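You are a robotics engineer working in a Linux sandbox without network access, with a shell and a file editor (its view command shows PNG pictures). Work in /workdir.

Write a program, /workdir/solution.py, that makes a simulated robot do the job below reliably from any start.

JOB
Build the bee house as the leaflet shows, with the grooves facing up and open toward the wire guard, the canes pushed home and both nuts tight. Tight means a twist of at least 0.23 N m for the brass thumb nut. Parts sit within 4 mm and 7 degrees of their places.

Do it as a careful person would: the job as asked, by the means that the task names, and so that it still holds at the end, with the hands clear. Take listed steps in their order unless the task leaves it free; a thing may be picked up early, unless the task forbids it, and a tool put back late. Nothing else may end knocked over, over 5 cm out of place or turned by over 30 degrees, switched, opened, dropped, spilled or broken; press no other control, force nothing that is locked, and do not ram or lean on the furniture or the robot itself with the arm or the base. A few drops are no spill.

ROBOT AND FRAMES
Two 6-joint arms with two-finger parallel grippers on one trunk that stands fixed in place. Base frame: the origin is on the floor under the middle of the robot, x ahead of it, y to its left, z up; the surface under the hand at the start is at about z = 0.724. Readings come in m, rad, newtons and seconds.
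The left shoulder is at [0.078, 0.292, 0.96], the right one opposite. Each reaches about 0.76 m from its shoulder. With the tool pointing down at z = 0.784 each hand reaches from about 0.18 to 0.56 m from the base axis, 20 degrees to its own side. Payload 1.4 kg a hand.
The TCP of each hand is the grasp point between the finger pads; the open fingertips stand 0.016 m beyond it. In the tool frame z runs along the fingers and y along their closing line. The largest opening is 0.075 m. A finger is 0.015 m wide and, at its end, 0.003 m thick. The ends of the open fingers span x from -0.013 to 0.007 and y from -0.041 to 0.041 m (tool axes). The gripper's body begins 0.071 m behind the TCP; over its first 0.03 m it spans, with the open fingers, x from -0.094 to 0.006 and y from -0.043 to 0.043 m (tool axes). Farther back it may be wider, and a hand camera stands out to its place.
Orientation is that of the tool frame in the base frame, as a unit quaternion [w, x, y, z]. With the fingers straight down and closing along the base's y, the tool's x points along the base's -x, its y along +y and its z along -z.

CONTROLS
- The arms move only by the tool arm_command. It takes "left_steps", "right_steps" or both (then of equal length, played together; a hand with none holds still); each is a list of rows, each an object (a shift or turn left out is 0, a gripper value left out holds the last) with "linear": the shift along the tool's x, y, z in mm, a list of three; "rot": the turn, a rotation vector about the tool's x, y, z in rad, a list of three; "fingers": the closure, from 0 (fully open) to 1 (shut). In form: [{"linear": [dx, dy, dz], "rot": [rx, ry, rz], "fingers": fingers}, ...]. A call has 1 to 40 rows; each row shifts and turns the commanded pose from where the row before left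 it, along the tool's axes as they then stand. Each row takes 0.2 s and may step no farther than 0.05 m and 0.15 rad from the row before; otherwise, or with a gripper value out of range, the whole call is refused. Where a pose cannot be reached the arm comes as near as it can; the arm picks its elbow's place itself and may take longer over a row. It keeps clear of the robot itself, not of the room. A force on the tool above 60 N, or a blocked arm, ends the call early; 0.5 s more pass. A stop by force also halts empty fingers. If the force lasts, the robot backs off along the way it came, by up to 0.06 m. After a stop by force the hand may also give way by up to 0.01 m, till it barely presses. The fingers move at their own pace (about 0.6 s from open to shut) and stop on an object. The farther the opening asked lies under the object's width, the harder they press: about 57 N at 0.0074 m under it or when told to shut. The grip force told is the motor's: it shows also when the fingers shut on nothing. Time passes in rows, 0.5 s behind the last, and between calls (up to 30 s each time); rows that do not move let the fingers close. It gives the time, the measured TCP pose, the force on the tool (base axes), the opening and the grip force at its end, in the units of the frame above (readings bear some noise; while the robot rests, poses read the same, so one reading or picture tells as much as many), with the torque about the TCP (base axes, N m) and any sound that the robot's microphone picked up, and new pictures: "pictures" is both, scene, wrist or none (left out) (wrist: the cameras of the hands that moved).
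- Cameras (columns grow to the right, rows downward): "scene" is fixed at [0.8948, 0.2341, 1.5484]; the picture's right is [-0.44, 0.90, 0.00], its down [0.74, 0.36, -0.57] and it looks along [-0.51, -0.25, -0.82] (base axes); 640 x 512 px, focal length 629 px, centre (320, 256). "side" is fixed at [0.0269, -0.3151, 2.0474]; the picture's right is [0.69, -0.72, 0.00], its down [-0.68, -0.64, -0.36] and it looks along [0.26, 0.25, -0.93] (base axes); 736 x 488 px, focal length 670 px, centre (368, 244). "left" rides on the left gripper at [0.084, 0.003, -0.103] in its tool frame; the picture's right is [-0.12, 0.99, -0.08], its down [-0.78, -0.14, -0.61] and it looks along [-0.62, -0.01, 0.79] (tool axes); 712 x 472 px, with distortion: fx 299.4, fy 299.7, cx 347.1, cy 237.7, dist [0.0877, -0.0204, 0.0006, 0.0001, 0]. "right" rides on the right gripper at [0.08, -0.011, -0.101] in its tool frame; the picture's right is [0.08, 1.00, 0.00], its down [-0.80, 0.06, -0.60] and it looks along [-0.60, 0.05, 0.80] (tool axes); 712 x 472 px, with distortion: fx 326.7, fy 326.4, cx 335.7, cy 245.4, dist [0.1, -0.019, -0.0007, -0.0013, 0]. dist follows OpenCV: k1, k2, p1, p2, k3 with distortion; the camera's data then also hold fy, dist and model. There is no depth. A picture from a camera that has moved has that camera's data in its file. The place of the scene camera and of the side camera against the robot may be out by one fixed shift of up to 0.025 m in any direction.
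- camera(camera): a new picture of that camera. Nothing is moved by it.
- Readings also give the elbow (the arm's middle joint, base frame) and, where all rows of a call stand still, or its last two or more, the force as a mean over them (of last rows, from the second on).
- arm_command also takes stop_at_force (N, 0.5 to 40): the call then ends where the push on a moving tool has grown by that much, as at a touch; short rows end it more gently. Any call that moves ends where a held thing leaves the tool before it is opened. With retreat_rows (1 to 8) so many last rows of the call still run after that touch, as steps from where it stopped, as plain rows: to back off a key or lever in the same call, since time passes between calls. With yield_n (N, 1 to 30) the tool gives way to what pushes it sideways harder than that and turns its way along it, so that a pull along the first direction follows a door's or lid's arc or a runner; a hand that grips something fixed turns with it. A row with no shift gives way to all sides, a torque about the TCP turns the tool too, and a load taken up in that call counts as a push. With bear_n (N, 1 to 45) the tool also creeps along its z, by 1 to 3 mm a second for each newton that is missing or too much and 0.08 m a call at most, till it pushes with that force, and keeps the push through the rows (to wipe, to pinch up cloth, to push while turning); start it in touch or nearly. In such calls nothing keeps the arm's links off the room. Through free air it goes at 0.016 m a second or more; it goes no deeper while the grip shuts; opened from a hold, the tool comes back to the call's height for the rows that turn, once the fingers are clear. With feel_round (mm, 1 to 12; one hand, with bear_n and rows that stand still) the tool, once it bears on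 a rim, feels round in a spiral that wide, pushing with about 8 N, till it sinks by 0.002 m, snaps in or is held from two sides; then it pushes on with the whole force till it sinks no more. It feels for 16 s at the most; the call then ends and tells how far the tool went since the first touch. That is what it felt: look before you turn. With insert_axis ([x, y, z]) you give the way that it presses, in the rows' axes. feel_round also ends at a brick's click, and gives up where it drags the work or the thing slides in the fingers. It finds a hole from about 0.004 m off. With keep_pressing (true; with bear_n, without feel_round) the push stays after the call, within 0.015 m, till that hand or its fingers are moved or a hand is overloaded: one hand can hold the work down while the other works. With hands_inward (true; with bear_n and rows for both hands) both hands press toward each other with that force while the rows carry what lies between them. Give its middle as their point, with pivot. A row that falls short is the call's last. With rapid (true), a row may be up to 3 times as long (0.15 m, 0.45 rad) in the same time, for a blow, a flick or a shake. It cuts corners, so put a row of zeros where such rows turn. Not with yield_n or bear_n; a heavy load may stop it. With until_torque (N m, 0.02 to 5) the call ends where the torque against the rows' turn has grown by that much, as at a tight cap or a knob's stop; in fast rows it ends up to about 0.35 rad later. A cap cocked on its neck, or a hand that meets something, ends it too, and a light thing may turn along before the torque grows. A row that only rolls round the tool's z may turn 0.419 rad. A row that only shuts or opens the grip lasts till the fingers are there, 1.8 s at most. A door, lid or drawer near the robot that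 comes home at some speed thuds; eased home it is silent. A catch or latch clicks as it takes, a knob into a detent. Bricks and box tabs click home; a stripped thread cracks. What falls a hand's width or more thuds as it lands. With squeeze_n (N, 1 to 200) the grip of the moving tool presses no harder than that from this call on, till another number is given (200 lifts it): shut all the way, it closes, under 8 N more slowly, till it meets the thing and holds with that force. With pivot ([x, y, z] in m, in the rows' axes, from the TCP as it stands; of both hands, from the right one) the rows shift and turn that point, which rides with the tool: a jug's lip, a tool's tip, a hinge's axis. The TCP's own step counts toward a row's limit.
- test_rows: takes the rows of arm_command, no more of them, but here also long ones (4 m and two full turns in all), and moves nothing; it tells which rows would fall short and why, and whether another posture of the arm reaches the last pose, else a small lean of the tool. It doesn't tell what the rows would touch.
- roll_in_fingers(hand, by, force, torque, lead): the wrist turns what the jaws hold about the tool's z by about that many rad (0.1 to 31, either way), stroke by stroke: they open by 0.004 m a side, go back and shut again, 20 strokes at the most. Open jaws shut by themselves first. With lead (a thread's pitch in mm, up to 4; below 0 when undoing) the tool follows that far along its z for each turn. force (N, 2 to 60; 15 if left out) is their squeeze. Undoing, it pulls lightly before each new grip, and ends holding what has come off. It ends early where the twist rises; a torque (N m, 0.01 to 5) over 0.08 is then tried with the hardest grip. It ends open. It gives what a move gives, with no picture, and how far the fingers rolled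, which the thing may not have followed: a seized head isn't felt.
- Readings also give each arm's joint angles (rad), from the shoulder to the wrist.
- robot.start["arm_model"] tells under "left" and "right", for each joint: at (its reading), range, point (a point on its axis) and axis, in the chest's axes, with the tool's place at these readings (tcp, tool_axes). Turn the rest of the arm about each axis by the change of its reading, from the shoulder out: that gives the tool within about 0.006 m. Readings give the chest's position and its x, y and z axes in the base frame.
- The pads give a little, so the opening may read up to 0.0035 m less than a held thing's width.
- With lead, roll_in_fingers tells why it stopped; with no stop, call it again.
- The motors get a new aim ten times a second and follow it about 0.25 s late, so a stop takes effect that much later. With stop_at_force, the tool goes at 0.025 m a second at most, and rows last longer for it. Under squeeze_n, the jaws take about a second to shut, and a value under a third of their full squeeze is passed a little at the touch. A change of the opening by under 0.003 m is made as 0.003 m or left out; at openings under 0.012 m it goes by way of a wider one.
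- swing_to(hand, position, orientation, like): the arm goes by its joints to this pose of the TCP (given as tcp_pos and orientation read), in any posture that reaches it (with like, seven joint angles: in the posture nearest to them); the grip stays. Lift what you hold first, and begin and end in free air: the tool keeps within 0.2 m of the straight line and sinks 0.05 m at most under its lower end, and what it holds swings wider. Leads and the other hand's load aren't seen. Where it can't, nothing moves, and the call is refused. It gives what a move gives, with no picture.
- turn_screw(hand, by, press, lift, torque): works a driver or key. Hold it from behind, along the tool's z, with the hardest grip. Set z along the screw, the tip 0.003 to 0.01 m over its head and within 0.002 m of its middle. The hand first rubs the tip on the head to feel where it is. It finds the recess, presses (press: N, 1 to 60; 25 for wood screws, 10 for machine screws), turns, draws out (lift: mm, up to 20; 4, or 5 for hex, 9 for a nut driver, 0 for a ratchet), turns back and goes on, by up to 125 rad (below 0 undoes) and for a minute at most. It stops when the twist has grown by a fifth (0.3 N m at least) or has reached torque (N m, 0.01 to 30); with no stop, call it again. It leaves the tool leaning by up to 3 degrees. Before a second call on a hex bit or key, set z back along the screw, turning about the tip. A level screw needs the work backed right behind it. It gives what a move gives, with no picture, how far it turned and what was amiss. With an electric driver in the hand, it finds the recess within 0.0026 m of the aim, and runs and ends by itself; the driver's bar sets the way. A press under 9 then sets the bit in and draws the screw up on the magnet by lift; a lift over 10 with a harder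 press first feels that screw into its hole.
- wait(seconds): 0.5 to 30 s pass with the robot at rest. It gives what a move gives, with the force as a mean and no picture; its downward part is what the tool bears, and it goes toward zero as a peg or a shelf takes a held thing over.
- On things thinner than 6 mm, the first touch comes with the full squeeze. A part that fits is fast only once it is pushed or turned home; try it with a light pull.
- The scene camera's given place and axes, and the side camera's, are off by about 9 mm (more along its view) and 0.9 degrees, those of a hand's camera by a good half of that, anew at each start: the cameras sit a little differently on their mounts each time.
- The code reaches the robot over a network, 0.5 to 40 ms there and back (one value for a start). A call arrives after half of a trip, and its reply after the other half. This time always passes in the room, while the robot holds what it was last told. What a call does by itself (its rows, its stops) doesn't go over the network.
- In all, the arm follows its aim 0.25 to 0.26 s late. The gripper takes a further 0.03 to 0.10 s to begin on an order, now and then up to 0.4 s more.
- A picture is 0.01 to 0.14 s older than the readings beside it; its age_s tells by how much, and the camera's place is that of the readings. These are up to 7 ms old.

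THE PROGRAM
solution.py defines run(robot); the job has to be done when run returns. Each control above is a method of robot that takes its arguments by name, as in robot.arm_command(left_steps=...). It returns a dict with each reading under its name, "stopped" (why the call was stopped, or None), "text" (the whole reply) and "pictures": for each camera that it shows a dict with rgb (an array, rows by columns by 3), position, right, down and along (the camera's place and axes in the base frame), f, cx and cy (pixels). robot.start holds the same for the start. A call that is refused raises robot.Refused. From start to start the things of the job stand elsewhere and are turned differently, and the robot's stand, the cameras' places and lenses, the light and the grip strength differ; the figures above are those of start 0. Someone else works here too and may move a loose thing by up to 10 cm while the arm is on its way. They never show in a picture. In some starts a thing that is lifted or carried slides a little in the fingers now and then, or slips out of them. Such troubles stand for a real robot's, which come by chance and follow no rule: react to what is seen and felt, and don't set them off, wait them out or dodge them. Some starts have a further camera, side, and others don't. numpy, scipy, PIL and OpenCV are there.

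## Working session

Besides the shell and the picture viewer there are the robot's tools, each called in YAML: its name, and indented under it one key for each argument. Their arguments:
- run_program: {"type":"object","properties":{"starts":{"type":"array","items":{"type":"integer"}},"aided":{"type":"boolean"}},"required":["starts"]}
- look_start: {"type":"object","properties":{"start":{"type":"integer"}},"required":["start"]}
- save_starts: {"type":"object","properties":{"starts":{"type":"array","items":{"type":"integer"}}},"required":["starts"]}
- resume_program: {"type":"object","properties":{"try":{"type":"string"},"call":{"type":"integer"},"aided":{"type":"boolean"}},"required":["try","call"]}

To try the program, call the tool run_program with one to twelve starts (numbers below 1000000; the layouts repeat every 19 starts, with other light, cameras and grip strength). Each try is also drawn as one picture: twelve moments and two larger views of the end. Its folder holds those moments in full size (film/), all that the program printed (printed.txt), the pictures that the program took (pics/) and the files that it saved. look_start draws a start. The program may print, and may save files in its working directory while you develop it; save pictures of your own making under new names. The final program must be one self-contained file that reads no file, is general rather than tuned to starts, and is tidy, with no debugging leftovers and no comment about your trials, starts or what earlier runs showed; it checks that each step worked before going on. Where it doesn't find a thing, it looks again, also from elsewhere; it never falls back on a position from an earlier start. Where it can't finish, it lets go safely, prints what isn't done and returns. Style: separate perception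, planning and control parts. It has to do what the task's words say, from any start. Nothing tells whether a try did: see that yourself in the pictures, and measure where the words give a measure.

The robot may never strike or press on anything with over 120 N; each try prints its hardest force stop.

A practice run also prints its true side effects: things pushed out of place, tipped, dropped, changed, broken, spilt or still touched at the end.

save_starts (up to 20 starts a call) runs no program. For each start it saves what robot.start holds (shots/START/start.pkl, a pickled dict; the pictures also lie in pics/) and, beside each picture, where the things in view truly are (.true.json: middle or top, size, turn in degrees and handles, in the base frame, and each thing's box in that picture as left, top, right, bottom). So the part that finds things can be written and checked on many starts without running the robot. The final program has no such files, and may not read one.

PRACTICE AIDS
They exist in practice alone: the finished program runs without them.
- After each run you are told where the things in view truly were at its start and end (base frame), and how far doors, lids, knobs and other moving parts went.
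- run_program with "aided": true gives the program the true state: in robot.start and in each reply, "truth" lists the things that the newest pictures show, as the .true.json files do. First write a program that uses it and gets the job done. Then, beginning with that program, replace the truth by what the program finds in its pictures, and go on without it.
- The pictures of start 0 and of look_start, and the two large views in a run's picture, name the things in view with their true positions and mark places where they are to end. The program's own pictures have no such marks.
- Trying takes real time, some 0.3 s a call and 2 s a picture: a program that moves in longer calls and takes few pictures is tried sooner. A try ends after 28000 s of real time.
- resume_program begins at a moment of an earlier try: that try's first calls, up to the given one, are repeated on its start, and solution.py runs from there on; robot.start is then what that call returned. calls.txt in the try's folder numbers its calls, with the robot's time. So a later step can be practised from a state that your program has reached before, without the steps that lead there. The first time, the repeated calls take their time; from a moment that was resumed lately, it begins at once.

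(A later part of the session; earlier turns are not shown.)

```bash
cd /workdir && cat tmp/dry_out.txt; ./sm 059; ./tr 059_start133 | grep -v "worth\|trim" | awk '/PLAN cane (l|r)/{f=1} f' | awk '/PLAN short/{exit} 1' | cut -c1-170
```

```text
0 OK 335 136s DTr PTr PTr(7) DTl(8) DTr PTr(10) PTr DTl(inf) shove3 DTr CBr CBr(8) CBr stroke @431,-30,1 Clx4 stroke @370,-30,-4 SWrx3 WGr LWr Rl(8) Rl Nlx2 nr31 nl31 nr31
1 OK 350 140s PTl DTr(9) DTr DTl(9) DTr PTr(9) PTl PTl(9) PTr DTr(9) DTr CBr CBr(8) CBl stroke @421,-29,2 Clx4 stroke @367,-18,0 SWrx3 WGr LWr Rr Nlx2 nl30 nr30 nl30
2 OK 341 76s PTl DTl PTr(9) PTl DTr(9) DTr PTr(9) PTl DTl(9) DTr CBr CBl(8) CBl stroke @422,-11,2 Clx4 stroke @365,-14,3 SWrx3 WGr LWr Rl Nlx2 nr30 nl31 nr30
3 OK 356 94s DTl(9) DTr PTr(9) PTl PTl(9) PTl DTr(9) DTr DTr(12) DTr PTl(inf) pick2 PTl CBr CBl(8) CBl stroke @417,-33,0 Clx4 stroke @376,-17,4 SWrx3 WGr LWr Rl Nl Nl(9) nl31 nr30 nl31
4 OK 334 111s PTr DTr PTr DTr PTr DTr(9) DTr CBr CBl(8) CBr strokex2 @416,-132,-11 Clx4 stroke @375,-5,1 SWrx3 WGr LWr Rr Nl Nl(14) Nr nl31 nr31 nl31
5 OK 345 97s PTr DTr PTr DTr DTl(10) DTl PTl(10) PTl CBr CBl(9) CBl clear9 gap-5 stroke @394,-20,3 Clx4 gap-2 stroke @374,-13,-3 SWrx3 WGr LWr Rl(7) Rl Nlx2 nl30 nr31 nl30
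6 OK 319 74s PTl DTrx2 PTl DTl(7) PTr(9) PTl CBl(7) CBl(inf) pick4 CBr stroke @407,37,12 Clx4 stroke @374,-6,1 SWrx3 WGr LWr Rl Nlx2 nr31 nl30 nr31
7 OK 350 126s DTr PTl DTr PTl(9) PTl DTl(9) DTr PTl(9) PTl CBr CBr(8) CBl stroke @413,7,4 Clx4 stroke @380,8,2 SWrx3 WGr LWr Rl(7) Rl Nl Nl(10) Nr nl31 nr30 nl31
8 OK 357 88s PTr DTr(9) DTr DTl(8) DTr PTl(9) PTr DTr(9) DTr PTr(9) PTr CBr CBl(8) CBr stroke @416,-72,1 Clx4 stroke @362,-44,-7 SWrx3 WGr LWr Rr(10) Rr Nlx2 nr31
9 OK 345 156s DTr PTr DTr PTr(9) PTr DTr(15) DTr PTl(inf) shove6 PTr(9) PTr CBr CBl(9) CBr @426,-123,-7 Clx4 stroke @380,-148,-15 SWrx3 WGr LWr Rr Nl(7) Nr Nl(8) Nr nr31 nr30 nr31
10 OK 352 135s DTr PTr DTl(9) DTl PTr(13) PTr DTl(9) DTr PTl(15) PTl CBr CBl(8) CBr stroke @417,-32,-3 Clx4 stroke @388,-31,-2 SWrx3 WGr LWr Rl(7) Nl Nl(14) Nr nl30 nr30 nl30
11 OK 368 150s DTr PTl(9) PTr DTr PTr(10) PTr PTr(27) shove3 PTr(9) PTr DTl(inf) shove8 DTr(16) DTr CBrx2 stroke @421,-102,-7 Clx4 stroke @400,-93,-8 SWrx3 WGr LWr Rl(7) Rr Nl(9) Nr Nl(8) Nr nr30
12 OK 319 61s DTr PTr DTr PTl DTr PTr CBl(8) CBr CBl(8) CBr stroke @426,-24,0 Clx4 stroke @379,-13,-2 SWrx3 WGr LWr Rl Nlx2 nl30 nr30 nl30
13 OK 307 65s PTr DTl PTl DTl PTr DTr(6) CBl CBl(8) CBr stroke @421,-27,0 Clx4 stroke @353,-28,0 SWrx3 WGr LWr Rl Nlx2 nl30 nr30 nl30
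14 OK 334 81s PTl DTr PTl(7) DTl(9) DTr PTl(9) PTl DTr(11) DTr CBl CBl(9) CBr stroke @417,-11,0 Clx4 stroke @376,-5,-1 SWrx3 WGr LWr Rl Nlx2 nr31 nl30 nr31
15 OK 326 150s DTr PTl PTr DTl(9) DTr PTr(20) pick1 DTl(inf) pick1 !!no free way for the right hand DTl(inf) pick3 CBl CBr(8) CBr stroke @422,-114,-3 Clx4 stroke @369,-109,-13 SWrx3 WGr LWr Rr Nl(7)x2 Nr nr31 nr30 nr31
16 OK 344 103s PTl DTl(9) DTr PTl DTl(11) PTr(10) pick2 PTr DTl(inf) pick3 DTr CBl(9) CBr CBl(10) CBl @399,-91,5 Clx4 stroke @371,-89,-2 SWrx3 WGr LWr Rr Nl Nl(7) Nr nr31
17 OK 342 66s DTr PTl(9) PTr DTr PTl(9) PTr PTr(10) PTr DTl(10) DTr CBr CBl(inf) pick2 CBr stroke @420,-32,-3 Clx4 stroke @382,-20,1 SWrx3 WGr LWr Rl Nlx2 nr30 nl31 nr30
18 OK 315 52s PTr DTr PTl DTl(9) DTr PTr DTr(9) DTr CBrx2 stroke @420,-31,1 Clx4 stroke @362,-12,-1 SWrx3 WGr LWr Rl Nlx2 nr30 nl31 nr30
059_start132 | 8:PTr f1 f1 | 20:DTr f1 f1 | 32:PTl 
   !!36 the pale tray has been moved | 36:PTl f1 f1 | 49:DTl(9) | 57:DTr f1 f1 | 70:PTr f1 f1 | 82:DTl(9) | 91:DTr f2 f1 | 108:CBr f1 f1 | 120:CBr f1 f1 | 133:drag | 143:Cl f1 P | 157:Cl f1 P | 170:Cl f1 P | 184:Cl f1 P | 199:drag | 209:SWr f1 | 220:SWr f1 | 231:SWr f1 | 242:WGr f1 | 253:LWr(5) f1 | 264:Rl f1 | 279:Nl f2 | 298:Nl f2 374:N9=0.02 385:N1=0.36 443:N9=0.08 449:N1=0.37 462:N1=0.40
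059_start133 | 8:DTr f1 f1 | 20:PTr f1 f1 | 32:PTr(8) f1 f1 | 45:DTl(9) | 54:DTr 
   !!59 the right hand was held up | 61:DTr f2 f1 | 77:PTr(9) | 85:PTr f1 f1 | 97:DTl(inf) shove | 101:DTr f1 f1 | 113:CBr f1 f1 | 126:CBr(8) | 134:CBr f1 f1 | 146:drag | 155:Cl f1 P | 170:Cl f1 P | 185:Cl f1 P | 200:Cl f3 P | 228:drag | 236:SWr f1 | 247:SWr 
   !!251 the right hand was held up | 253:SWr f1 | 264:SWr f1 | 275:WGr f1 | 286:LWr f3 | 305:Rl(8) | 313:Rl f1 | 328:Nl f6 | 361:Nl 
   !!365 the left hand was held up | 375:Nr f1 445:N9=0.18 454:N1=0.45 502:N7=0.01 517:N1=0.03 532:N1=0.03 545:N1=0.39 558:N1=0.39
059_start151 | 8:PTr f1 f1 | 20:DTr f1 f1 | 32:PTl f1 f1 | 45:DTl(9) | 53:DTr f1 f1 | 66:PTr f2 f1 | 82:DTl(9) | 91:DTr f1 f1 | 104:CBr f1 f1 | 116:CBr f1 f1 | 128:drag | 137:Cl f2 P | 159:Cl f1 P | 172:Cl f1 P | 186:Cl f1 P | 201:drag | 210:SWr f1 | 221:SWr f1 | 232:SWr f1 | 243:WGr f2 P | 262:LWr(6) f1 P | 276:Rl f2 | 296:Nl f1 | 310:Nl f1 381:N9=0.06 391:N1=0.49 449:N9=0.06 467:N1=0.36 476:N1=0.51
059_start152 | 8:DTr f1 f1 | 20:PTr f1 f1 | 32:PTr(7) f2 f1 | 49:DTl(8) | 58:DTr f1 f1 | 71:PTr(10) | 79:PTr f1 f1 | 91:DTl(inf) shove | 95:DTr f1 f1 | 107:CBr f2 f1 | 123:CBr(8) | 131:CBr f2 f1 | 147:drag | 157:Cl f1 P | 171:Cl f1 P | 184:Cl f1 P | 198:Cl f1 P | 213:drag | 221:SWr f1 | 232:SWr f1 | 243:SWr f1 | 254:WGr f1 P | 268:LWr f1 | 279:Rl(7) | 287:Rl f1 | 302:Nl f1 | 316:Nl f2 380:N7=0.01 395:N1=0.02 410:N1=0.09 420:N1=0.41 467:N7=0.04 482:N1=0.04 497:N1=0.02 507:N1=0.46 
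   !!516 the floor has been moved 521:N1=0.49
155 PLAN cane left 0.79 [518.9 280.3 175.7] [45.1 180.0 20.0]
156     look l [-0.39 1.1 0.40] *cane:0.79/83 roof:0.76/305 nuut:0.80/60 cane:0.75/84 cane:0.79/65
157    at grip [1.1 0.01 1.4]
158    width 10.50
161     look l [0.57 1.1 -0.54] *cane:0.52/37 *flor:0.85/181 roof:0.73/264 wird:0.68/144 shll:0.77/109
161    hover [-0.52 1.8 -1.3 0.11 -0.56 0.17] grasp [-46.2 0.67 8.6 -0.37 20.0 0.20]
163     look l [-0.14 0.21 -0.51] *cane:0.48/28 *flor:0.87/245 roof:0.71/300 wird:0.63/148 shll:0.76/114
163    fed 0 0.86 [0.00 -1.6 -0.29] [-0.50 0.90 0.50]
164    release 40 41.55 [0.00 0.56 -0.85] [-1.6 1.1 -0.20]
166     look l [0.02 -0.00 -1.2] *flor:0.84/354 *cane:0.75/51 roof:0.81/359 cack:0.75/109 wird:0.75/177
166    placed 0.75 [-41.9 0.76 0.36 -0.22 -0.65 0.01]
168     look r [0.70 -0.71 1.3] *flor:0.85/169 roof:0.84/301 cack:0.90/137 cane:0.72/49 cack:0.84/36
169     look r [-0.64 0.81 1.2] *flor:0.86/141 cack:0.88/139 roof:0.86/231 cack:0.86/44 paay:0.38/27
169    pushed [0.31 0.44 -3.8] [-1.1 -0.50 -0.20]
170     look r [0.81 -0.68 0.68] *flor:0.85/157 *cane:0.59/25 cack:0.90/141 roof:0.86/270 cack:0.87/44
170    placed 0.59 [0.56 -0.17 -0.03 0.18 -0.68 0.00]
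170 PLAN cane left 1.06 [521.3 313.8 175.7] [45.1 180.0 20.0]
171     look l [-0.48 0.93 0.75] *cane:0.80/83 roof:0.73/245 nuut:0.80/55 cane:0.74/84 cane:0.77/63
172    at grip [2.0 -0.56 -1.1]
173    width 10.30
176     look l [0.39 1.2 -0.57] *cane:0.60/40 *flor:0.89/195 roof:0.74/288 wird:0.70/137 wack:0.71/125
176    hover [-2.3 2.5 0.29 -0.24 0.86 0.17] grasp [-46.9 0.22 11.6 -0.14 19.1 -0.17]
178     look l [-0.87 -0.24 -0.57] *cane:0.46/33 *flor:0.90/244 roof:0.77/322 wird:0.74/145 wack:0.76/111
178    fed 0 2.76 [0.00 -1.1 -0.21] [-0.10 1.4 0.00]
179    release 40 43.87 [0.00 -0.06 -1.3] [-0.50 1.1 -0.20]
181     look l [-0.39 -0.42 -1.3] *flor:0.82/335 *cane:0.73/50 roof:0.79/363 wird:0.78/174 cack:0.68/83
181    placed 0.73 [-43.5 -0.01 0.34 0.21 -1.3 0.01]
183     look r [0.36 -0.54 1.4] *flor:0.85/163 roof:0.84/284 cack:0.89/130 cack:0.81/89 cane:0.76/49
184     look r [-0.77 0.81 1.1] *flor:0.86/145 cack:0.80/118 cack:0.91/114 roof:0.82/167 paay:0.49/18
184    pushed [0.31 -0.49 -3.7] [-1.4 -1.3 1.1]
185     look r [0.63 -0.95 0.89] *flor:0.86/163 *cane:0.50/25 cack:0.82/126 cack:0.92/128 roof:0.81/200
185    placed 0.50 [1.1 -0.48 -0.28 0.56 0.21 -0.00]
185 PLAN cane left 0.77 [524.0 344.0 176.0] [45.1 180.0 20.0]
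186     look l [-0.50 -0.65 1.1] *cane:0.83/83 roof:0.79/202 nuut:0.78/64 cane:0.76/85
187    at grip [0.36 -0.25 -0.70]
188    width 10.50
191     look l [0.60 1.6 -0.95] *cane:0.67/39 *flor:0.89/194 roof:0.70/315 wird:0.66/133 wack:0.66/108
191    hover [-0.88 2.9 -0.00 -0.36 0.08 0.11] grasp [-46.9 0.39 11.5 0.10 19.3 -0.06]
193     look l [-0.56 -0.14 -0.79] *cane:0.57/29 *flor:0.88/251 roof:0.74/316 wird:0.73/150 wack:0.74/122
193    fed 0 1.73 [0.00 -1.6 -0.21] [-1.1 0.10 -0.10]
194    release 40 39.39 [0.00 0.43 0.15] [-0.30 1.4 -0.40]
196     look l [-0.21 -0.28 -1.3] *flor:0.84/355 *cane:0.73/48 roof:0.79/341 wird:0.77/169 cack:0.74/93
196    placed 0.73 [-39.5 0.11 0.29 -0.19 0.38 0.00]
198     look r [0.39 -0.86 1.1] *flor:0.87/329 cack:0.81/130 cack:0.87/122 roof:0.80/221 cane:0.77/47
199     look r [-0.73 0.74 1.1] *flor:0.90/269 cack:0.88/141 cack:0.90/87 roof:0.71/100 daay:0.62/18
199    pushed [0.28 -0.53 -3.7] [-2.2 0.10 -0.10]
200     look r [0.33 -0.88 0.68] *flor:0.89/273 *cane:0.43/25 cack:0.86/145 cack:0.91/106 roof:0.75/129
200    placed 0.43 [0.74 -0.00 0.03 -0.02 -0.63 -0.00]
200 PLAN cane left 4.53 [516.6 248.2 175.6] [45.1 180.0 20.0]
201     look l [-0.30 0.65 0.22] *cane:0.78/83 roof:0.78/353 nuut:0.79/55
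202    at grip [2.7 -0.76 0.52]
203    width 10.50
206     look l [-0.07 1.1 -0.70] *cane:0.36/36 *flor:0.90/177 roof:0.70/282 wird:0.70/101 loll:0.58/106
206    hover [-3.5 0.33 -2.8 0.29 -0.83 0.13] grasp [-46.3 1.2 10.4 -0.35 20.4 0.24]
208     look l [-1.4 -0.38 -0.64] *cane:0.39/32 *flor:0.89/211 roof:0.75/278 wird:0.73/111 wack:0.73/102
208    fed 0 9.04 [0.00 -2.3 -2.1] [-2.4 0.40 1.3]
211     look l [0.59 1.3 -1.1] r [0.27 0.68 0.28] *cane:0.23/85 *flor:0.84/476 roof:0.65/291 wird:0.79/202 wack:0.73/102
211    before [1.5 1.4 2.0 0.40 3.8 0.07]
214     look l [-1.3 -0.50 -0.70] r [0.11 0.57 0.43] *cane:0.32/73 *flor:0.84/468 roof:0.70/290 wird:0.82/205 loll:0.62/116
214    fed 1 6.99 [0.00 -2.2 -0.66] [-1.2 1.5 0.40]
217     look l [0.41 0.77 -1.1] r [-0.09 0.44 0.42] *cane:0.27/86 *flor:0.86/463 roof:0.69/296 wird:0.82/197 loll:0.64/112
217    before [0.85 -1.4 4.0 -0.21 5.8 0.31]
220     look l [-0.85 -0.47 -0.60] r [-0.03 0.38 0.54] *cane:0.29/68 *flor:0.85/453 roof:0.75/295 wird:0.81/207 wack:0.80/98
220    fed 2 2.39 [0.00 -2.0 -0.42] [-1.7 1.1 0.10]
221    release 40 54.46 [0.00 -2.0 -0.45] [-3.7 1.0 2.0]
224     look l [0.54 0.19 -1.00] r [0.06 0.50 0.18] *flor:0.43/624 *cane:0.30/73 roof:0.75/323 wird:0.81/231 cack:0.43/184
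224    placed 0.30 [-40.0 0.00 0.00 -0.00 0.00 0.00]
226     look r [-0.31 -1.2 1.1] *flor:0.83/366 cack:0.86/127 cack:0.88/125 roof:0.71/180 cane:0.11/50
227     look r [-0.47 -0.23 0.90] *flor:0.89/261 cack:0.88/124 cack:0.88/59 daay:0.62/14 roof:0.70/65
227    pushed [5.5 0.94 -0.91] [-1.7 -1.2 0.00]
228     look r [0.41 -1.0 0.61] *flor:0.86/263 *cane:0.32/13 cack:0.87/141 cack:0.86/101 cane:0.55/24
228    placed 0.32 [5.4 0.07 0.14 -0.07 -0.78 -0.00]
228 clearing 0 0.02
228 clearing 0 0.02
228 floor path 1.71 [441.1 -35.7 4.8 441.1 -35.7 4.8 441.1 -35.7 -2.8 370.1 -30.7 -2.8] 9.79
228 stroke right [-39.1 34.5 76.9 -0.00 20.0 0.00] 36
229     look r [0.03 0.70 0.89] *flor:0.86/302 roof:0.87/323 cack:0.88/126 cack:0.80/106 wack:0.81/83
230    at grip [0.59 -1.5 -2.1]
231    width 44.50
232    dragged [3.1 0.70 -1.1] [0.00 0.00 0.00] [-9.5 -0.13 -0.00]
233    dragged [3.1 -1.2 -0.20] [-1.6 -0.02 0.00] [-4.9 -0.64 -0.00]
236     look r [0.72 -0.17 0.62] *flor:0.91/312 roof:0.88/351 cack:0.90/125 cack:0.87/116 wird:0.77/180
236    floor [378.7 -32.8 727.8 -1.1 -0.01 -0.04]
```

View /workdir/runs/059_start133/film.png

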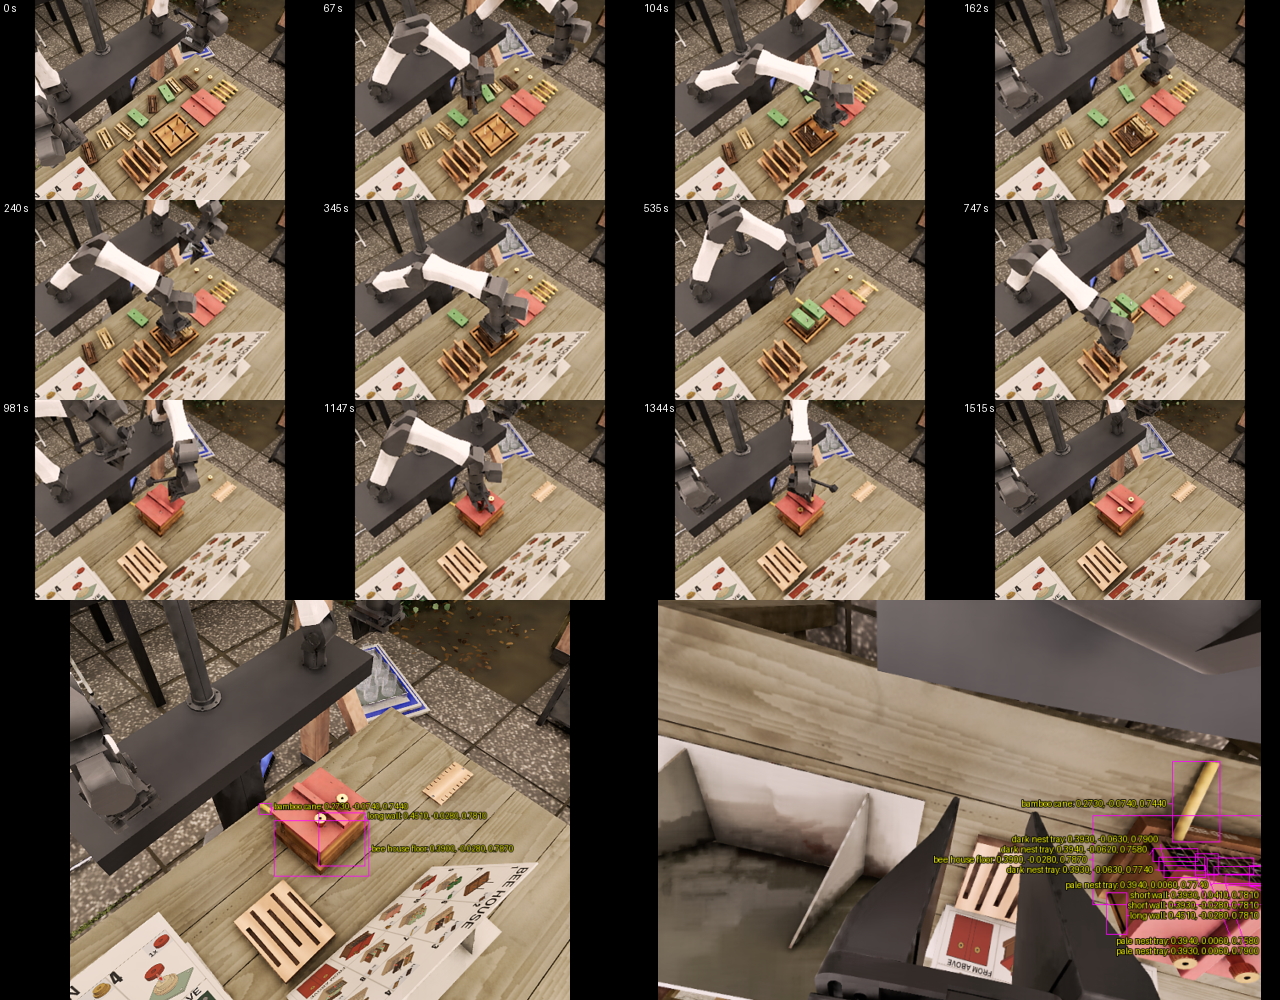

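```bash
cd /workdir && cat ov; cat src/40_room.py | sed -n 1,200p; grep -n "class Fit" -A75 src/30_perception.py
```

```text
#!/bin/bash
# ov RUN scale name...   (o0013_l, k0013_left ...)
cd /workdir; rm -f tmp/a.png; python3 - "$@" <<'P'
import sys,glob,cv2,numpy as np,tools
d=sorted(glob.glob(f'runs/{sys.argv[1]}*'))[-1];ims=[]
for n in sys.argv[3:]:
    n,*crop=n.split(':');im=cv2.imread(f'{d}/{n}.jpg')
    if n[0]=='k': im=cv2.resize(im[::-1,::-1] if 'scene' not in n else im,None,fx=2,fy=2,interpolation=cv2.INTER_CUBIC)
    if crop: x0,y0,x1,y1=map(int,crop);im=im[y0:y1,x0:x1]
    ims.append(im)
sc=float(sys.argv[2]);tools.montage(ims,min(len(ims),max(1,int(1900/(ims[0].shape[1]*sc)))),'tmp/a.png',sc)
P


# =============================================================================
# Perception: the things on the table
# =============================================================================

KIT = {FLOOR: 1, LOADED_RACK: 1, STAND: 1, ROOF: 1, PALE_TRAY: 3, BLOCK: 2, DARK_TRAY: 3, CANE: 4, NUT: 2}
FLAT_PARTS = (PALE_TRAY, DARK_TRAY, BLOCK, ROOF)
LOOK_ALIKE = {PALE_TRAY: DARK_TRAY, DARK_TRAY: PALE_TRAY}
# How far a thing may be from where it is thought to be (mm and degrees, in its own frame).
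IN_HAND, NUT_IN_HAND, SLID_IN_HAND = (2.5, 1.2, 2, 0.7, 3, 1), (1.5, 1.5, 2, 0.1, 0.1, 0.1), (3, 1.2, 6, 0.7, 8, 1)
IN_SLOT, IN_SEAT = (0.7, 0.4, 0.5, 1.5, 0.4, 0.4), (0.5, 0.5, 0.5, 0.7, 0.7, 0.7)
ON_TABLE, ON_THREAD = (1.5, 1.5, 0.4, 0.2, 0.2, 1), (0.3, 0.3, 1.5, 0, 0, 0)
NUDGED, PUSHED, TUMBLED = (3, 3, 0, 0, 0, 2), (8, 8, 0, 0, 0, 7), (3, 3, 3, 7, 7, 4)
CAMERA_SHIFT, CAMERA_DRIFT = (3, 3, 3, 0, 0, 0), (2, 2, 2, 0.5, 0.5, 0.5)


def view_worth(part, view, hiders):
    """How much of a part a view shows, and how closely."""
    edges = visible_edges(part, view, hiders)
    return np.sum(edges["length"] * edges["weight"] * (200 / norm(edges["point"] - view.eye)) ** 1.5)


def brightness(part, view):
    """How bright a part's middle line is against the whole picture."""
    line = transform(part.pose, np.outer(np.linspace(-0.9, 0.9, 21), X * part.shape.bounds[1, 0]))
    return np.median(sample(view.colours, view.project(line))[:, 0]) / np.median(view.colours[view.clear > 0, 0])


def bore_evidence(block, view, hiders):
    """How strongly a view tells that a block's bores are in its front end rather than in its back."""
    evidence = 0.0
    for end in (-1, 1):
        grid = [(51 * end, y + dy, BORE_Z + dz) for y in (-BORE_Y, 0, BORE_Y) for dy in (-2, 0, 2) for dz in (0, 2, 4)]
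        points = transform(block.pose, grid)
        sight = view.eye - points[13]
        size = 12 * view.focal * end * dot(sight, block.pose[:3, 0]) / dot(sight, sight)
        if size > 4 and view.shows(points, hiders).all():
            left, middle, right = sample(view.colours, view.project(points))[:, 0].reshape(3, -1).mean(1) + 5
            evidence -= end * min(size - 3, 9) * np.clip((0.8 - max(left, right) / middle) / 0.12, -1, 1)
    return evidence


def mesh_evidence(wall, views, hiders):
    """How much fine detail the views show on a wall's faces."""
    details = [np.zeros(1)]
    for view in views:
        side = np.sign(transform(inverse(wall.pose), view.eye)[1])
        points = transform(wall.pose, [(x, 4 * side, z) for x in range(-56, 57, 4) for z in range(30, 77, 3)])
        shown = view.shows(points, hiders) & (np.abs(unit(view.eye - points) @ wall.pose[:3, 1]) > 0.2)
        details.append(norm(sample(edge_field(view.colours), view.project(points))[shown, :2]))
    return np.concatenate(details).mean()


class Room:
    """The table's height, the parts on it and the obstacles round them."""

    LOW, HIGH = np.array([120.0, -680.0]), np.array([840.0, 560.0])

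    def __init__(self, views):
        self.table, self.parts, self.sightings, self.astray = 720.0, [], {}, set()
        calibration = Calibration(views)
        for shape in (FLOOR, LOADED_RACK, STAND, ROOF, PALE_TRAY, BLOCK, DARK_TRAY):
            right_end = min([self.HIGH[1]] + [part.middle[1] for part in self.parts if shape is STAND])
            self.detect(shape, views, KIT[shape], high=(self.HIGH[0], right_end))
            self.table = np.median([part.pose[2, 3] for part in self.parts] or [self.table])
        flat = [part for part in self.parts if part.shape is not STAND]
        if len(flat) >= 3:
            calibration.level([(part.pose[:3, 3], self.sightings[part]) for part in flat])
            self.table = calibration.table
        for part in self.parts:
            x, y, _, yaw = coordinates(part.pose)[:4]
            part.pose = pose(x, y, self.table, yaw)
            Fit([part], self.sightings[part], self.parts, {part: (3, 3, 1, 0.2, 0.2, 2)}, (3, 2, 1, 0.5))
        for shape in (CANE, NUT):
            self.detect(shape, views, KIT[shape])
        self.resolve(self.parts, views)
        if self.all(CANE):
            middle = np.mean([cane.middle for cane in self.all(CANE)], 0)
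            self.parts.append(Part(CANE_RACK, pose(*middle[:2], self.table, coordinates(self.all(CANE)[0].pose)[3])))
        self.clutter = self.columns(calibration.points[np.bincount(calibration.point_of, calibration.misfit < 1) >= 3])

    def all(self, shape):
        return [part for part in self.parts if part.shape is shape]

    def loose(self, shape):
        return [part for part in self.all(shape) if part.parent not in self.all(FLOOR)]

    def family(self, part):
        return [other for other in self.parts if part in (other, other.parent)]

    def missing(self):
        """The shapes of which the kit has more than the room."""
        shapes = [LOADED_RACK if part.shape is WALL_RACK else part.shape for part in self.parts] + [STAND]
        return [shape for shape, count in KIT.items() if shapes.count(shape) < count]

    def hiders(self, part):
        return face_planes(solids_of(self.parts, part))

    def resolve(self, parts, views):
        """Reads from the views what the outlines of newly found parts leave open."""
        for part in list(parts):
            if part.shape is BLOCK:
                self.orient(part, views)
            elif part.shape is LOADED_RACK:
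                self.unload(part, views)

    def orient(self, block, views):
        """Turns a block's model round if the views so far show its bores at the other end."""
        block.direction_proof += sum(bore_evidence(block, view, self.hiders(block)) for view in views)
        if block.direction_proof < 0:
            block.local, block.direction_proof = block.local @ BLOCK.half_turn, -block.direction_proof

    def unload(self, rack, views):
        """Splits the loaded rack into the rack and its five walls."""
        rack.shape = WALL_RACK
        walls = [Part(shape, rack.pose @ shift(0, y, RACK_BOTTOM))
                 for y, shape in zip(RACK_SLOTS, itertools.cycle((SHORT_WALL, LONG_WALL)))]
        self.parts += walls
        for wall in walls:
            wall.attach(rack)
        trace("mesh", np.array([mesh_evidence(wall, views, self.hiders(wall)) for wall in walls[1::2]]))
        max(walls[1::2], key=lambda wall: mesh_evidence(wall, views, self.hiders(wall))).shape = GUARD

    def columns(self, points):
        """Solids under the points that stand above the table and belong to no known part."""
        above = (points[:, 2] > self.table + 25) & (points[:, 2] < self.table + 400) & (points[:, 0] > 200)
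        points = points[above & ~np.any([part.covers(points, 12) for part in self.parts], 0) & (points[:, 0] < 900)]
        points = points[(norm(points[:, None] - points) < 60).sum(1) >= 3]
        cells = np.round(points[:, :2] / [30, 120])
        groups = [points[(cells == cell).all(1)] for cell in np.unique(cells, axis=0)]
        return np.reshape([corners((*group.min(0)[:2] - (3, 30), self.table), group.max(0) + (40, 30, 10))
                           for group in groups], (-1, 8, 3))

    def detect(self, shape, views, count, low=LOW, high=HIGH):
        """Searches the views for so many more parts of a shape; they join the room."""
        height = self.table + (CANE_HEIGHT - 2 if shape is CANE else 0)
        known = [part for part in self.parts if part.shape is not CANE_RACK]
        hiders, qualities, tries = face_planes(solids_of(known)), {}, 0
        for x, y, yaw, _ in EdgeMap(views, height + shape.level, low, high).search(shape):
            sure = [part for part, quality in qualities.items() if quality > 0.68]
            if len(sure) == count or tries > 2 * count + 3:
                break
            guess = Part(shape, pose(x, y, height, yaw))
            if not guess.overlaps(known + sure):
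                best = sorted(views, key=lambda view: -view_worth(guess, view, hiders))[:5]
                quality, part = self.identify(guess, best)
                tries += 1
                if shape is CANE:
                    quality *= min(1.0, brightness(part, best[0]) / 1.15) ** 2
                if part.shape is shape and quality > (0.66 if shape in FLAT_PARTS else 0.53):
                    qualities[part], self.sightings[part] = quality, best
        found = []
        for part in sorted(qualities, key=qualities.get, reverse=True):
            if len(found) < count and not part.overlaps(found):
                found.append(part)
        self.parts += found
        trace("detect", shape.name, len(found), np.array(sorted(qualities.values())[::-1]))
        return found

    def detect_fallen(self, shape, views, low, high):
        """Searches some views for one more part that may lie on any face or lean on other things."""
        known, evidence = face_planes(solids_of(self.parts)), {}

        def free(frame):
            return ((known[..., :3] @ Part(shape, frame).middle + known[..., 3]).max(1) > 2).all()

        for face, rest in enumerate(shape.rests):
            outline, lifts = (lying(shape, rest), [0]) if face else (shape, [0, 8, 16, 24])
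            places = [(score, pose(x, y, height, yaw)) for height in self.table + np.array(lifts)
                      for x, y, yaw, score in EdgeMap(views, height + outline.level, low, high).search(outline)[:40]]
            frames = [frame for _, frame in sorted(places, key=lambda place: -place[0]) if free(frame @ rest)]
            turns = [np.eye(4)] + [shape.half_turn] * (outline.symmetry == 1)
            for frame, turn in itertools.product(frames[:2 * len(lifts) + 1], turns):
                part = Part(shape, frame @ turn @ rest)
                seek(part, [part], views, self.parts, TUMBLED)
                fit = Fit([part], views, self.parts, {part: TUMBLED}, (3, 2, 1, 0.5))
                if fit.quality(part) > 0.66 and free(part.pose) and part.solids[..., 2].min() > self.table - 3.5:
                    near = [other for other in self.parts if other.covers(part.middle[None], 60).any()]
                    gain = self.support(near + [part], views) - self.support(near, views)
                    evidence[part] = min(gain, self.support([part], views))
                    trace("   candidate", fit.quality(part), fit.seen[part], evidence[part], coordinates(part.pose))
        found = [part for part in sorted(evidence, key=evidence.get)[-1:] if evidence[part] > norm(shape.bounds[1]) / 3]
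        for part in found:
            x, y, z, yaw = coordinates(part.pose)[:4]
            trace("detect fallen", shape.name, evidence[part], coordinates(part.pose), self.table)
            if part.pose[2, 2] > 0.9993 and abs(z - self.table) < 2.5:
                part.pose = pose(x, y, (z + self.table) / 2, yaw)
        self.parts += found
        return found

    def support(self, parts, views):
        """How many more of the edges of some parts the views confirm than they would by chance."""
        fit = Fit(parts, views, self.parts + parts, {views[0]: np.full(6, 0.01)}, (0.5,))
        return sum(fit.found[part] - 0.6 * fit.seen[part] for part in parts)

    def identify(self, guess, views):
        """The best fit near a guess, also turned round or of the shape that looks alike, with its quality."""
        shapes = [guess.shape] + ([LOOK_ALIKE[guess.shape]] if guess.shape in LOOK_ALIKE else [])
        turns = [np.eye(4)] + [guess.shape.half_turn] * (guess.shape.symmetry == 1 and guess.shape not in (BLOCK, STAND))
178:class Fit:
179-    """Moves parts, and cameras too, until the parts' edges lie on the edges in the pictures.
180-
181-    `spreads` tells for each part or view that may move how far it may be (mm and degrees, in its own
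182-    frame) from its present pose, or from that in `priors`; `others` are the parts that may hide them.
183-    """
184-
185-    def __init__(self, parts, views, others, spreads, reaches=(4, 3, 2, 1, 0.5, 0.5), priors=None):
186-        self.parts, self.views, self.others = parts, views, others
187-        self.free = list(spreads)
188-        self.priors = [priors[item] if priors else item.local for item in self.free]
189-        self.stiffness = np.concatenate([np.r_[s[:3], np.radians(s[3:])] for s in spreads.values()]) ** -2.0
190-        for reach in reaches:
191-            self.improve(reach)
192-
193-    def block(self, item):
194-        index = self.free.index(item)
195-        return slice(6 * index, 6 * index + 6)
196-
197-    def improve(self, reach):
198-        table = [np.zeros((0, len(self.stiffness) + 3))]
199-        self.seen = dict.fromkeys(self.parts, 0.0)
200-        self.found = dict.fromkeys(self.parts, 0.0)
201-        for part in self.parts:
202-            hiders = face_planes(solids_of(self.others, part))
203-            for view in self.views:
204-                edges = visible_edges(part, view, hiders)
205-                if not len(edges):
206-                    continue
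207-                sight = edges["point"] - view.eye
208-                span = np.clip(np.ceil(2 * reach * view.focal / np.median(norm(sight))) / 2, 1.5, 16)
209-                pixels, offset, trust, share = match_edges(edges, view, span)
210-                normal = unit(np.cross(rotate(view.pose, view.rays(pixels)), edges["tangent"]))
211-                normal *= (view.focal / dot(sight, view.pose[:3, 2]))[:, None]
212-                row = np.zeros((len(edges), len(self.stiffness)))
213-                for item, sign in ((part, 1), (part.parent, 1), (view, -1)):
214-                    if item in self.free:
215-                        back = inverse(item.pose)
216-                        local, lever = rotate(back, normal), transform(back, edges["point"])
217-                        row[:, self.block(item)] += sign * np.c_[local, np.cross(lever, local)]
218-                table.append(np.column_stack([row, dot(normal, sight), trust * share, np.full(len(row), span)]))
219-                self.seen[part] += share.sum()
220-                self.found[part] += np.sum(share * trust * np.exp(-(offset / 1.2) ** 4))
221-        table = np.concatenate(table)
222-        rows, (errors, weights, spans) = table[:, :-3], table[:, -3:].T
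223-        moved = np.concatenate([untwist(inverse(prior) @ item.local) for prior, item in zip(self.priors, self.free)])
224-        step = np.zeros(len(moved))
225-        for scale in np.outer([1.0, 0.6, 0.4, 0.35], spans):
226-            weighted = rows.T * (weights / (1 + ((errors + rows @ step) / scale) ** 2) ** 2 / np.maximum(scale, 0.8) ** 2)
227-            self.covariance = np.linalg.inv(weighted @ rows + np.diag(self.stiffness))
228-            step = -self.covariance @ (weighted @ errors + self.stiffness * moved)
229-        for item in self.free:
230-            item.local = item.local @ twist(step[self.block(item)])
231-
232-    def quality(self, part, unseen=0.0):
233-        """The share of the visible edges of a part, and of what it carries, that the pictures confirm."""
234-        family = [other for other in self.parts if part in (other, other.parent)]
235-        return (sum(map(self.found.get, family)) + 5 * unseen) / (sum(map(self.seen.get, family)) + 5)
236-
237-
238-class EdgeMap:
239-    """The edges and colours of some views, drawn onto one level plane; shapes are searched for in it."""
240-
241-    CELL, RIM = 1.5, 85
242-
243-    def __init__(self, views, height, low, high):
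244-        self.origin = np.asarray(low, float)
245-        self.size = np.ceil((np.asarray(high) - low) / self.CELL).astype(int)
246-        xs, ys = (np.float32(start + self.CELL * np.arange(-self.RIM, count + self.RIM))
247-                  for start, count in zip(self.origin, self.size))
248-        plane = np.array([[0, self.CELL, xs[0]], [self.CELL, 0, ys[0]], [0, 0, height], [0, 0, 1]])
249-        total = np.zeros((len(xs), len(ys), 6), np.float32)
250-        weight = np.full(total.shape[:2], 0.1, np.float32)
251-        for view in views:
252-            pixels, _ = cv2.initUndistortRectifyMap(view.matrix, view.distortion, np.eye(3),
253-                                                    np.linalg.inv(inverse(view.pose)[:3] @ plane),
```

```bash
cd /workdir && sed -n 200,290p src/40_room.py; ls runs/059_start133 | grep -E "^[ok]02(0[1-9]|1|2)" | tr '\n' ' '; ./ov 059_start133 0.65 o0191_l o0206_l o0208_l o0211_r o0220_l o0220_r o0224_r o0226_r
```

```text
        turns = [np.eye(4)] + [guess.shape.half_turn] * (guess.shape.symmetry == 1 and guess.shape not in (BLOCK, STAND))
        parts = [Part(shape, guess.pose @ turn) for shape in shapes for turn in turns]
        fits = [Fit([part], views, self.parts, {part: (5, 5, 4, 0.6, 0.6, 3)}, (5, 3, 2, 1, 0.5)) for part in parts]
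        return max(((fit.quality(part), part) for fit, part in zip(fits, parts)), key=lambda pair: pair[0])

    def looseness(self, part):
        if part.parent in self.parts:
            return IN_SLOT if part.shape in WALLS else IN_SEAT
        if part.parent:
            return NUT_IN_HAND if part.shape is NUT else IN_HAND
        return ON_TABLE

    def base(self, part):
        return part.parent if part.parent in self.parts else part

    def observe(self, views, doubts):
        """Brings fresh views and the parts in them into agreement; some parts may be farther off, by their doubts.

        A thing on the table that the views do not confirm keeps its pose, and is sought more widely next time.
        """
        priors = {item: item.local for item in self.parts + views}
        held = [part for part in self.parts if part.parent in views]
        resting = [part for part in self.parts if not self.base(part).parent and part.shape is not CANE_RACK]
        shown, sighted = [], []
        for view in views:
            worth = {part: view_worth(part, view, self.hiders(part)) for part in resting}
            best = [part for part in sorted(worth, key=worth.get, reverse=True)[:7] if worth[part] > 25]
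            marks = [part for part in best if self.base(part) not in self.astray]
            witnessed = len(views) > 1 and any(part.parent is view for part in held)
            trace("    worth", sum(map(worth.get, marks)))
            if sum(map(worth.get, marks)) > (650 if witnessed else 150):
                seek(view, marks, [view], self.parts, CAMERA_SHIFT)
                sighted.append(view)
            shown += best
        doubts = ({part: self.looseness(part) for part in held} | doubts
                  | {part: PUSHED for part in map(self.base, shown) if part in self.astray})
        for part, spreads in doubts.items():
            family = [part] + [child for child in shown if child.parent is part]
            placed_by_witness = part in held and sighted and part.parent not in sighted
            seek(part, family, [part.parent] if placed_by_witness else sighted or views, self.parts, spreads)
            if placed_by_witness:
                seek(part.parent, family, sighted, self.parts, CAMERA_SHIFT)
        parts = list(dict.fromkeys([*doubts, *shown]))
        bases = list(dict.fromkeys(map(self.base, parts)))
        spreads = {part: np.maximum(self.looseness(part), doubts.get(part, 0)) for part in parts + bases}
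        fit = Fit(parts, views, self.parts, spreads | dict.fromkeys(views, CAMERA_DRIFT), (2.5, 1.5, 1, 0.5, 0.5), priors)
        unconfirmed = {part for part in bases if not part.parent and fit.quality(part, unseen=1.0) < 0.5}
        self.astray = self.astray - set(bases) | unconfirmed
        for part in spreads:
            if self.base(part) in unconfirmed:
                part.local = priors[part]
            elif part in self.loose(BLOCK) and fit.quality(part) > 0.6:
                self.orient(part, views)
        return fit
k0201_left.jpg k0206_left.jpg k0208_left.jpg k0210_right.jpg k0211_left.jpg k0213_left.jpg k0214_right.jpg k0216_left.jpg k0217_right.jpg k0219_left.jpg k0220_right.jpg k0223_left.jpg k0224_right.jpg k0226_right.jpg k0227_right.jpg k0228_right.jpg k0229_right.jpg o0201_l.jpg o0206_l.jpg o0208_l.jpg o0211_l.jpg o0211_r.jpg o0214_l.jpg o0214_r.jpg o0217_l.jpg o0217_r.jpg o0220_l.jpg o0220_r.jpg o0224_l.jpg o0224_r.jpg o0226_r.jpg o0227_r.jpg o0228_r.jpg o0229_r.jpg 
```

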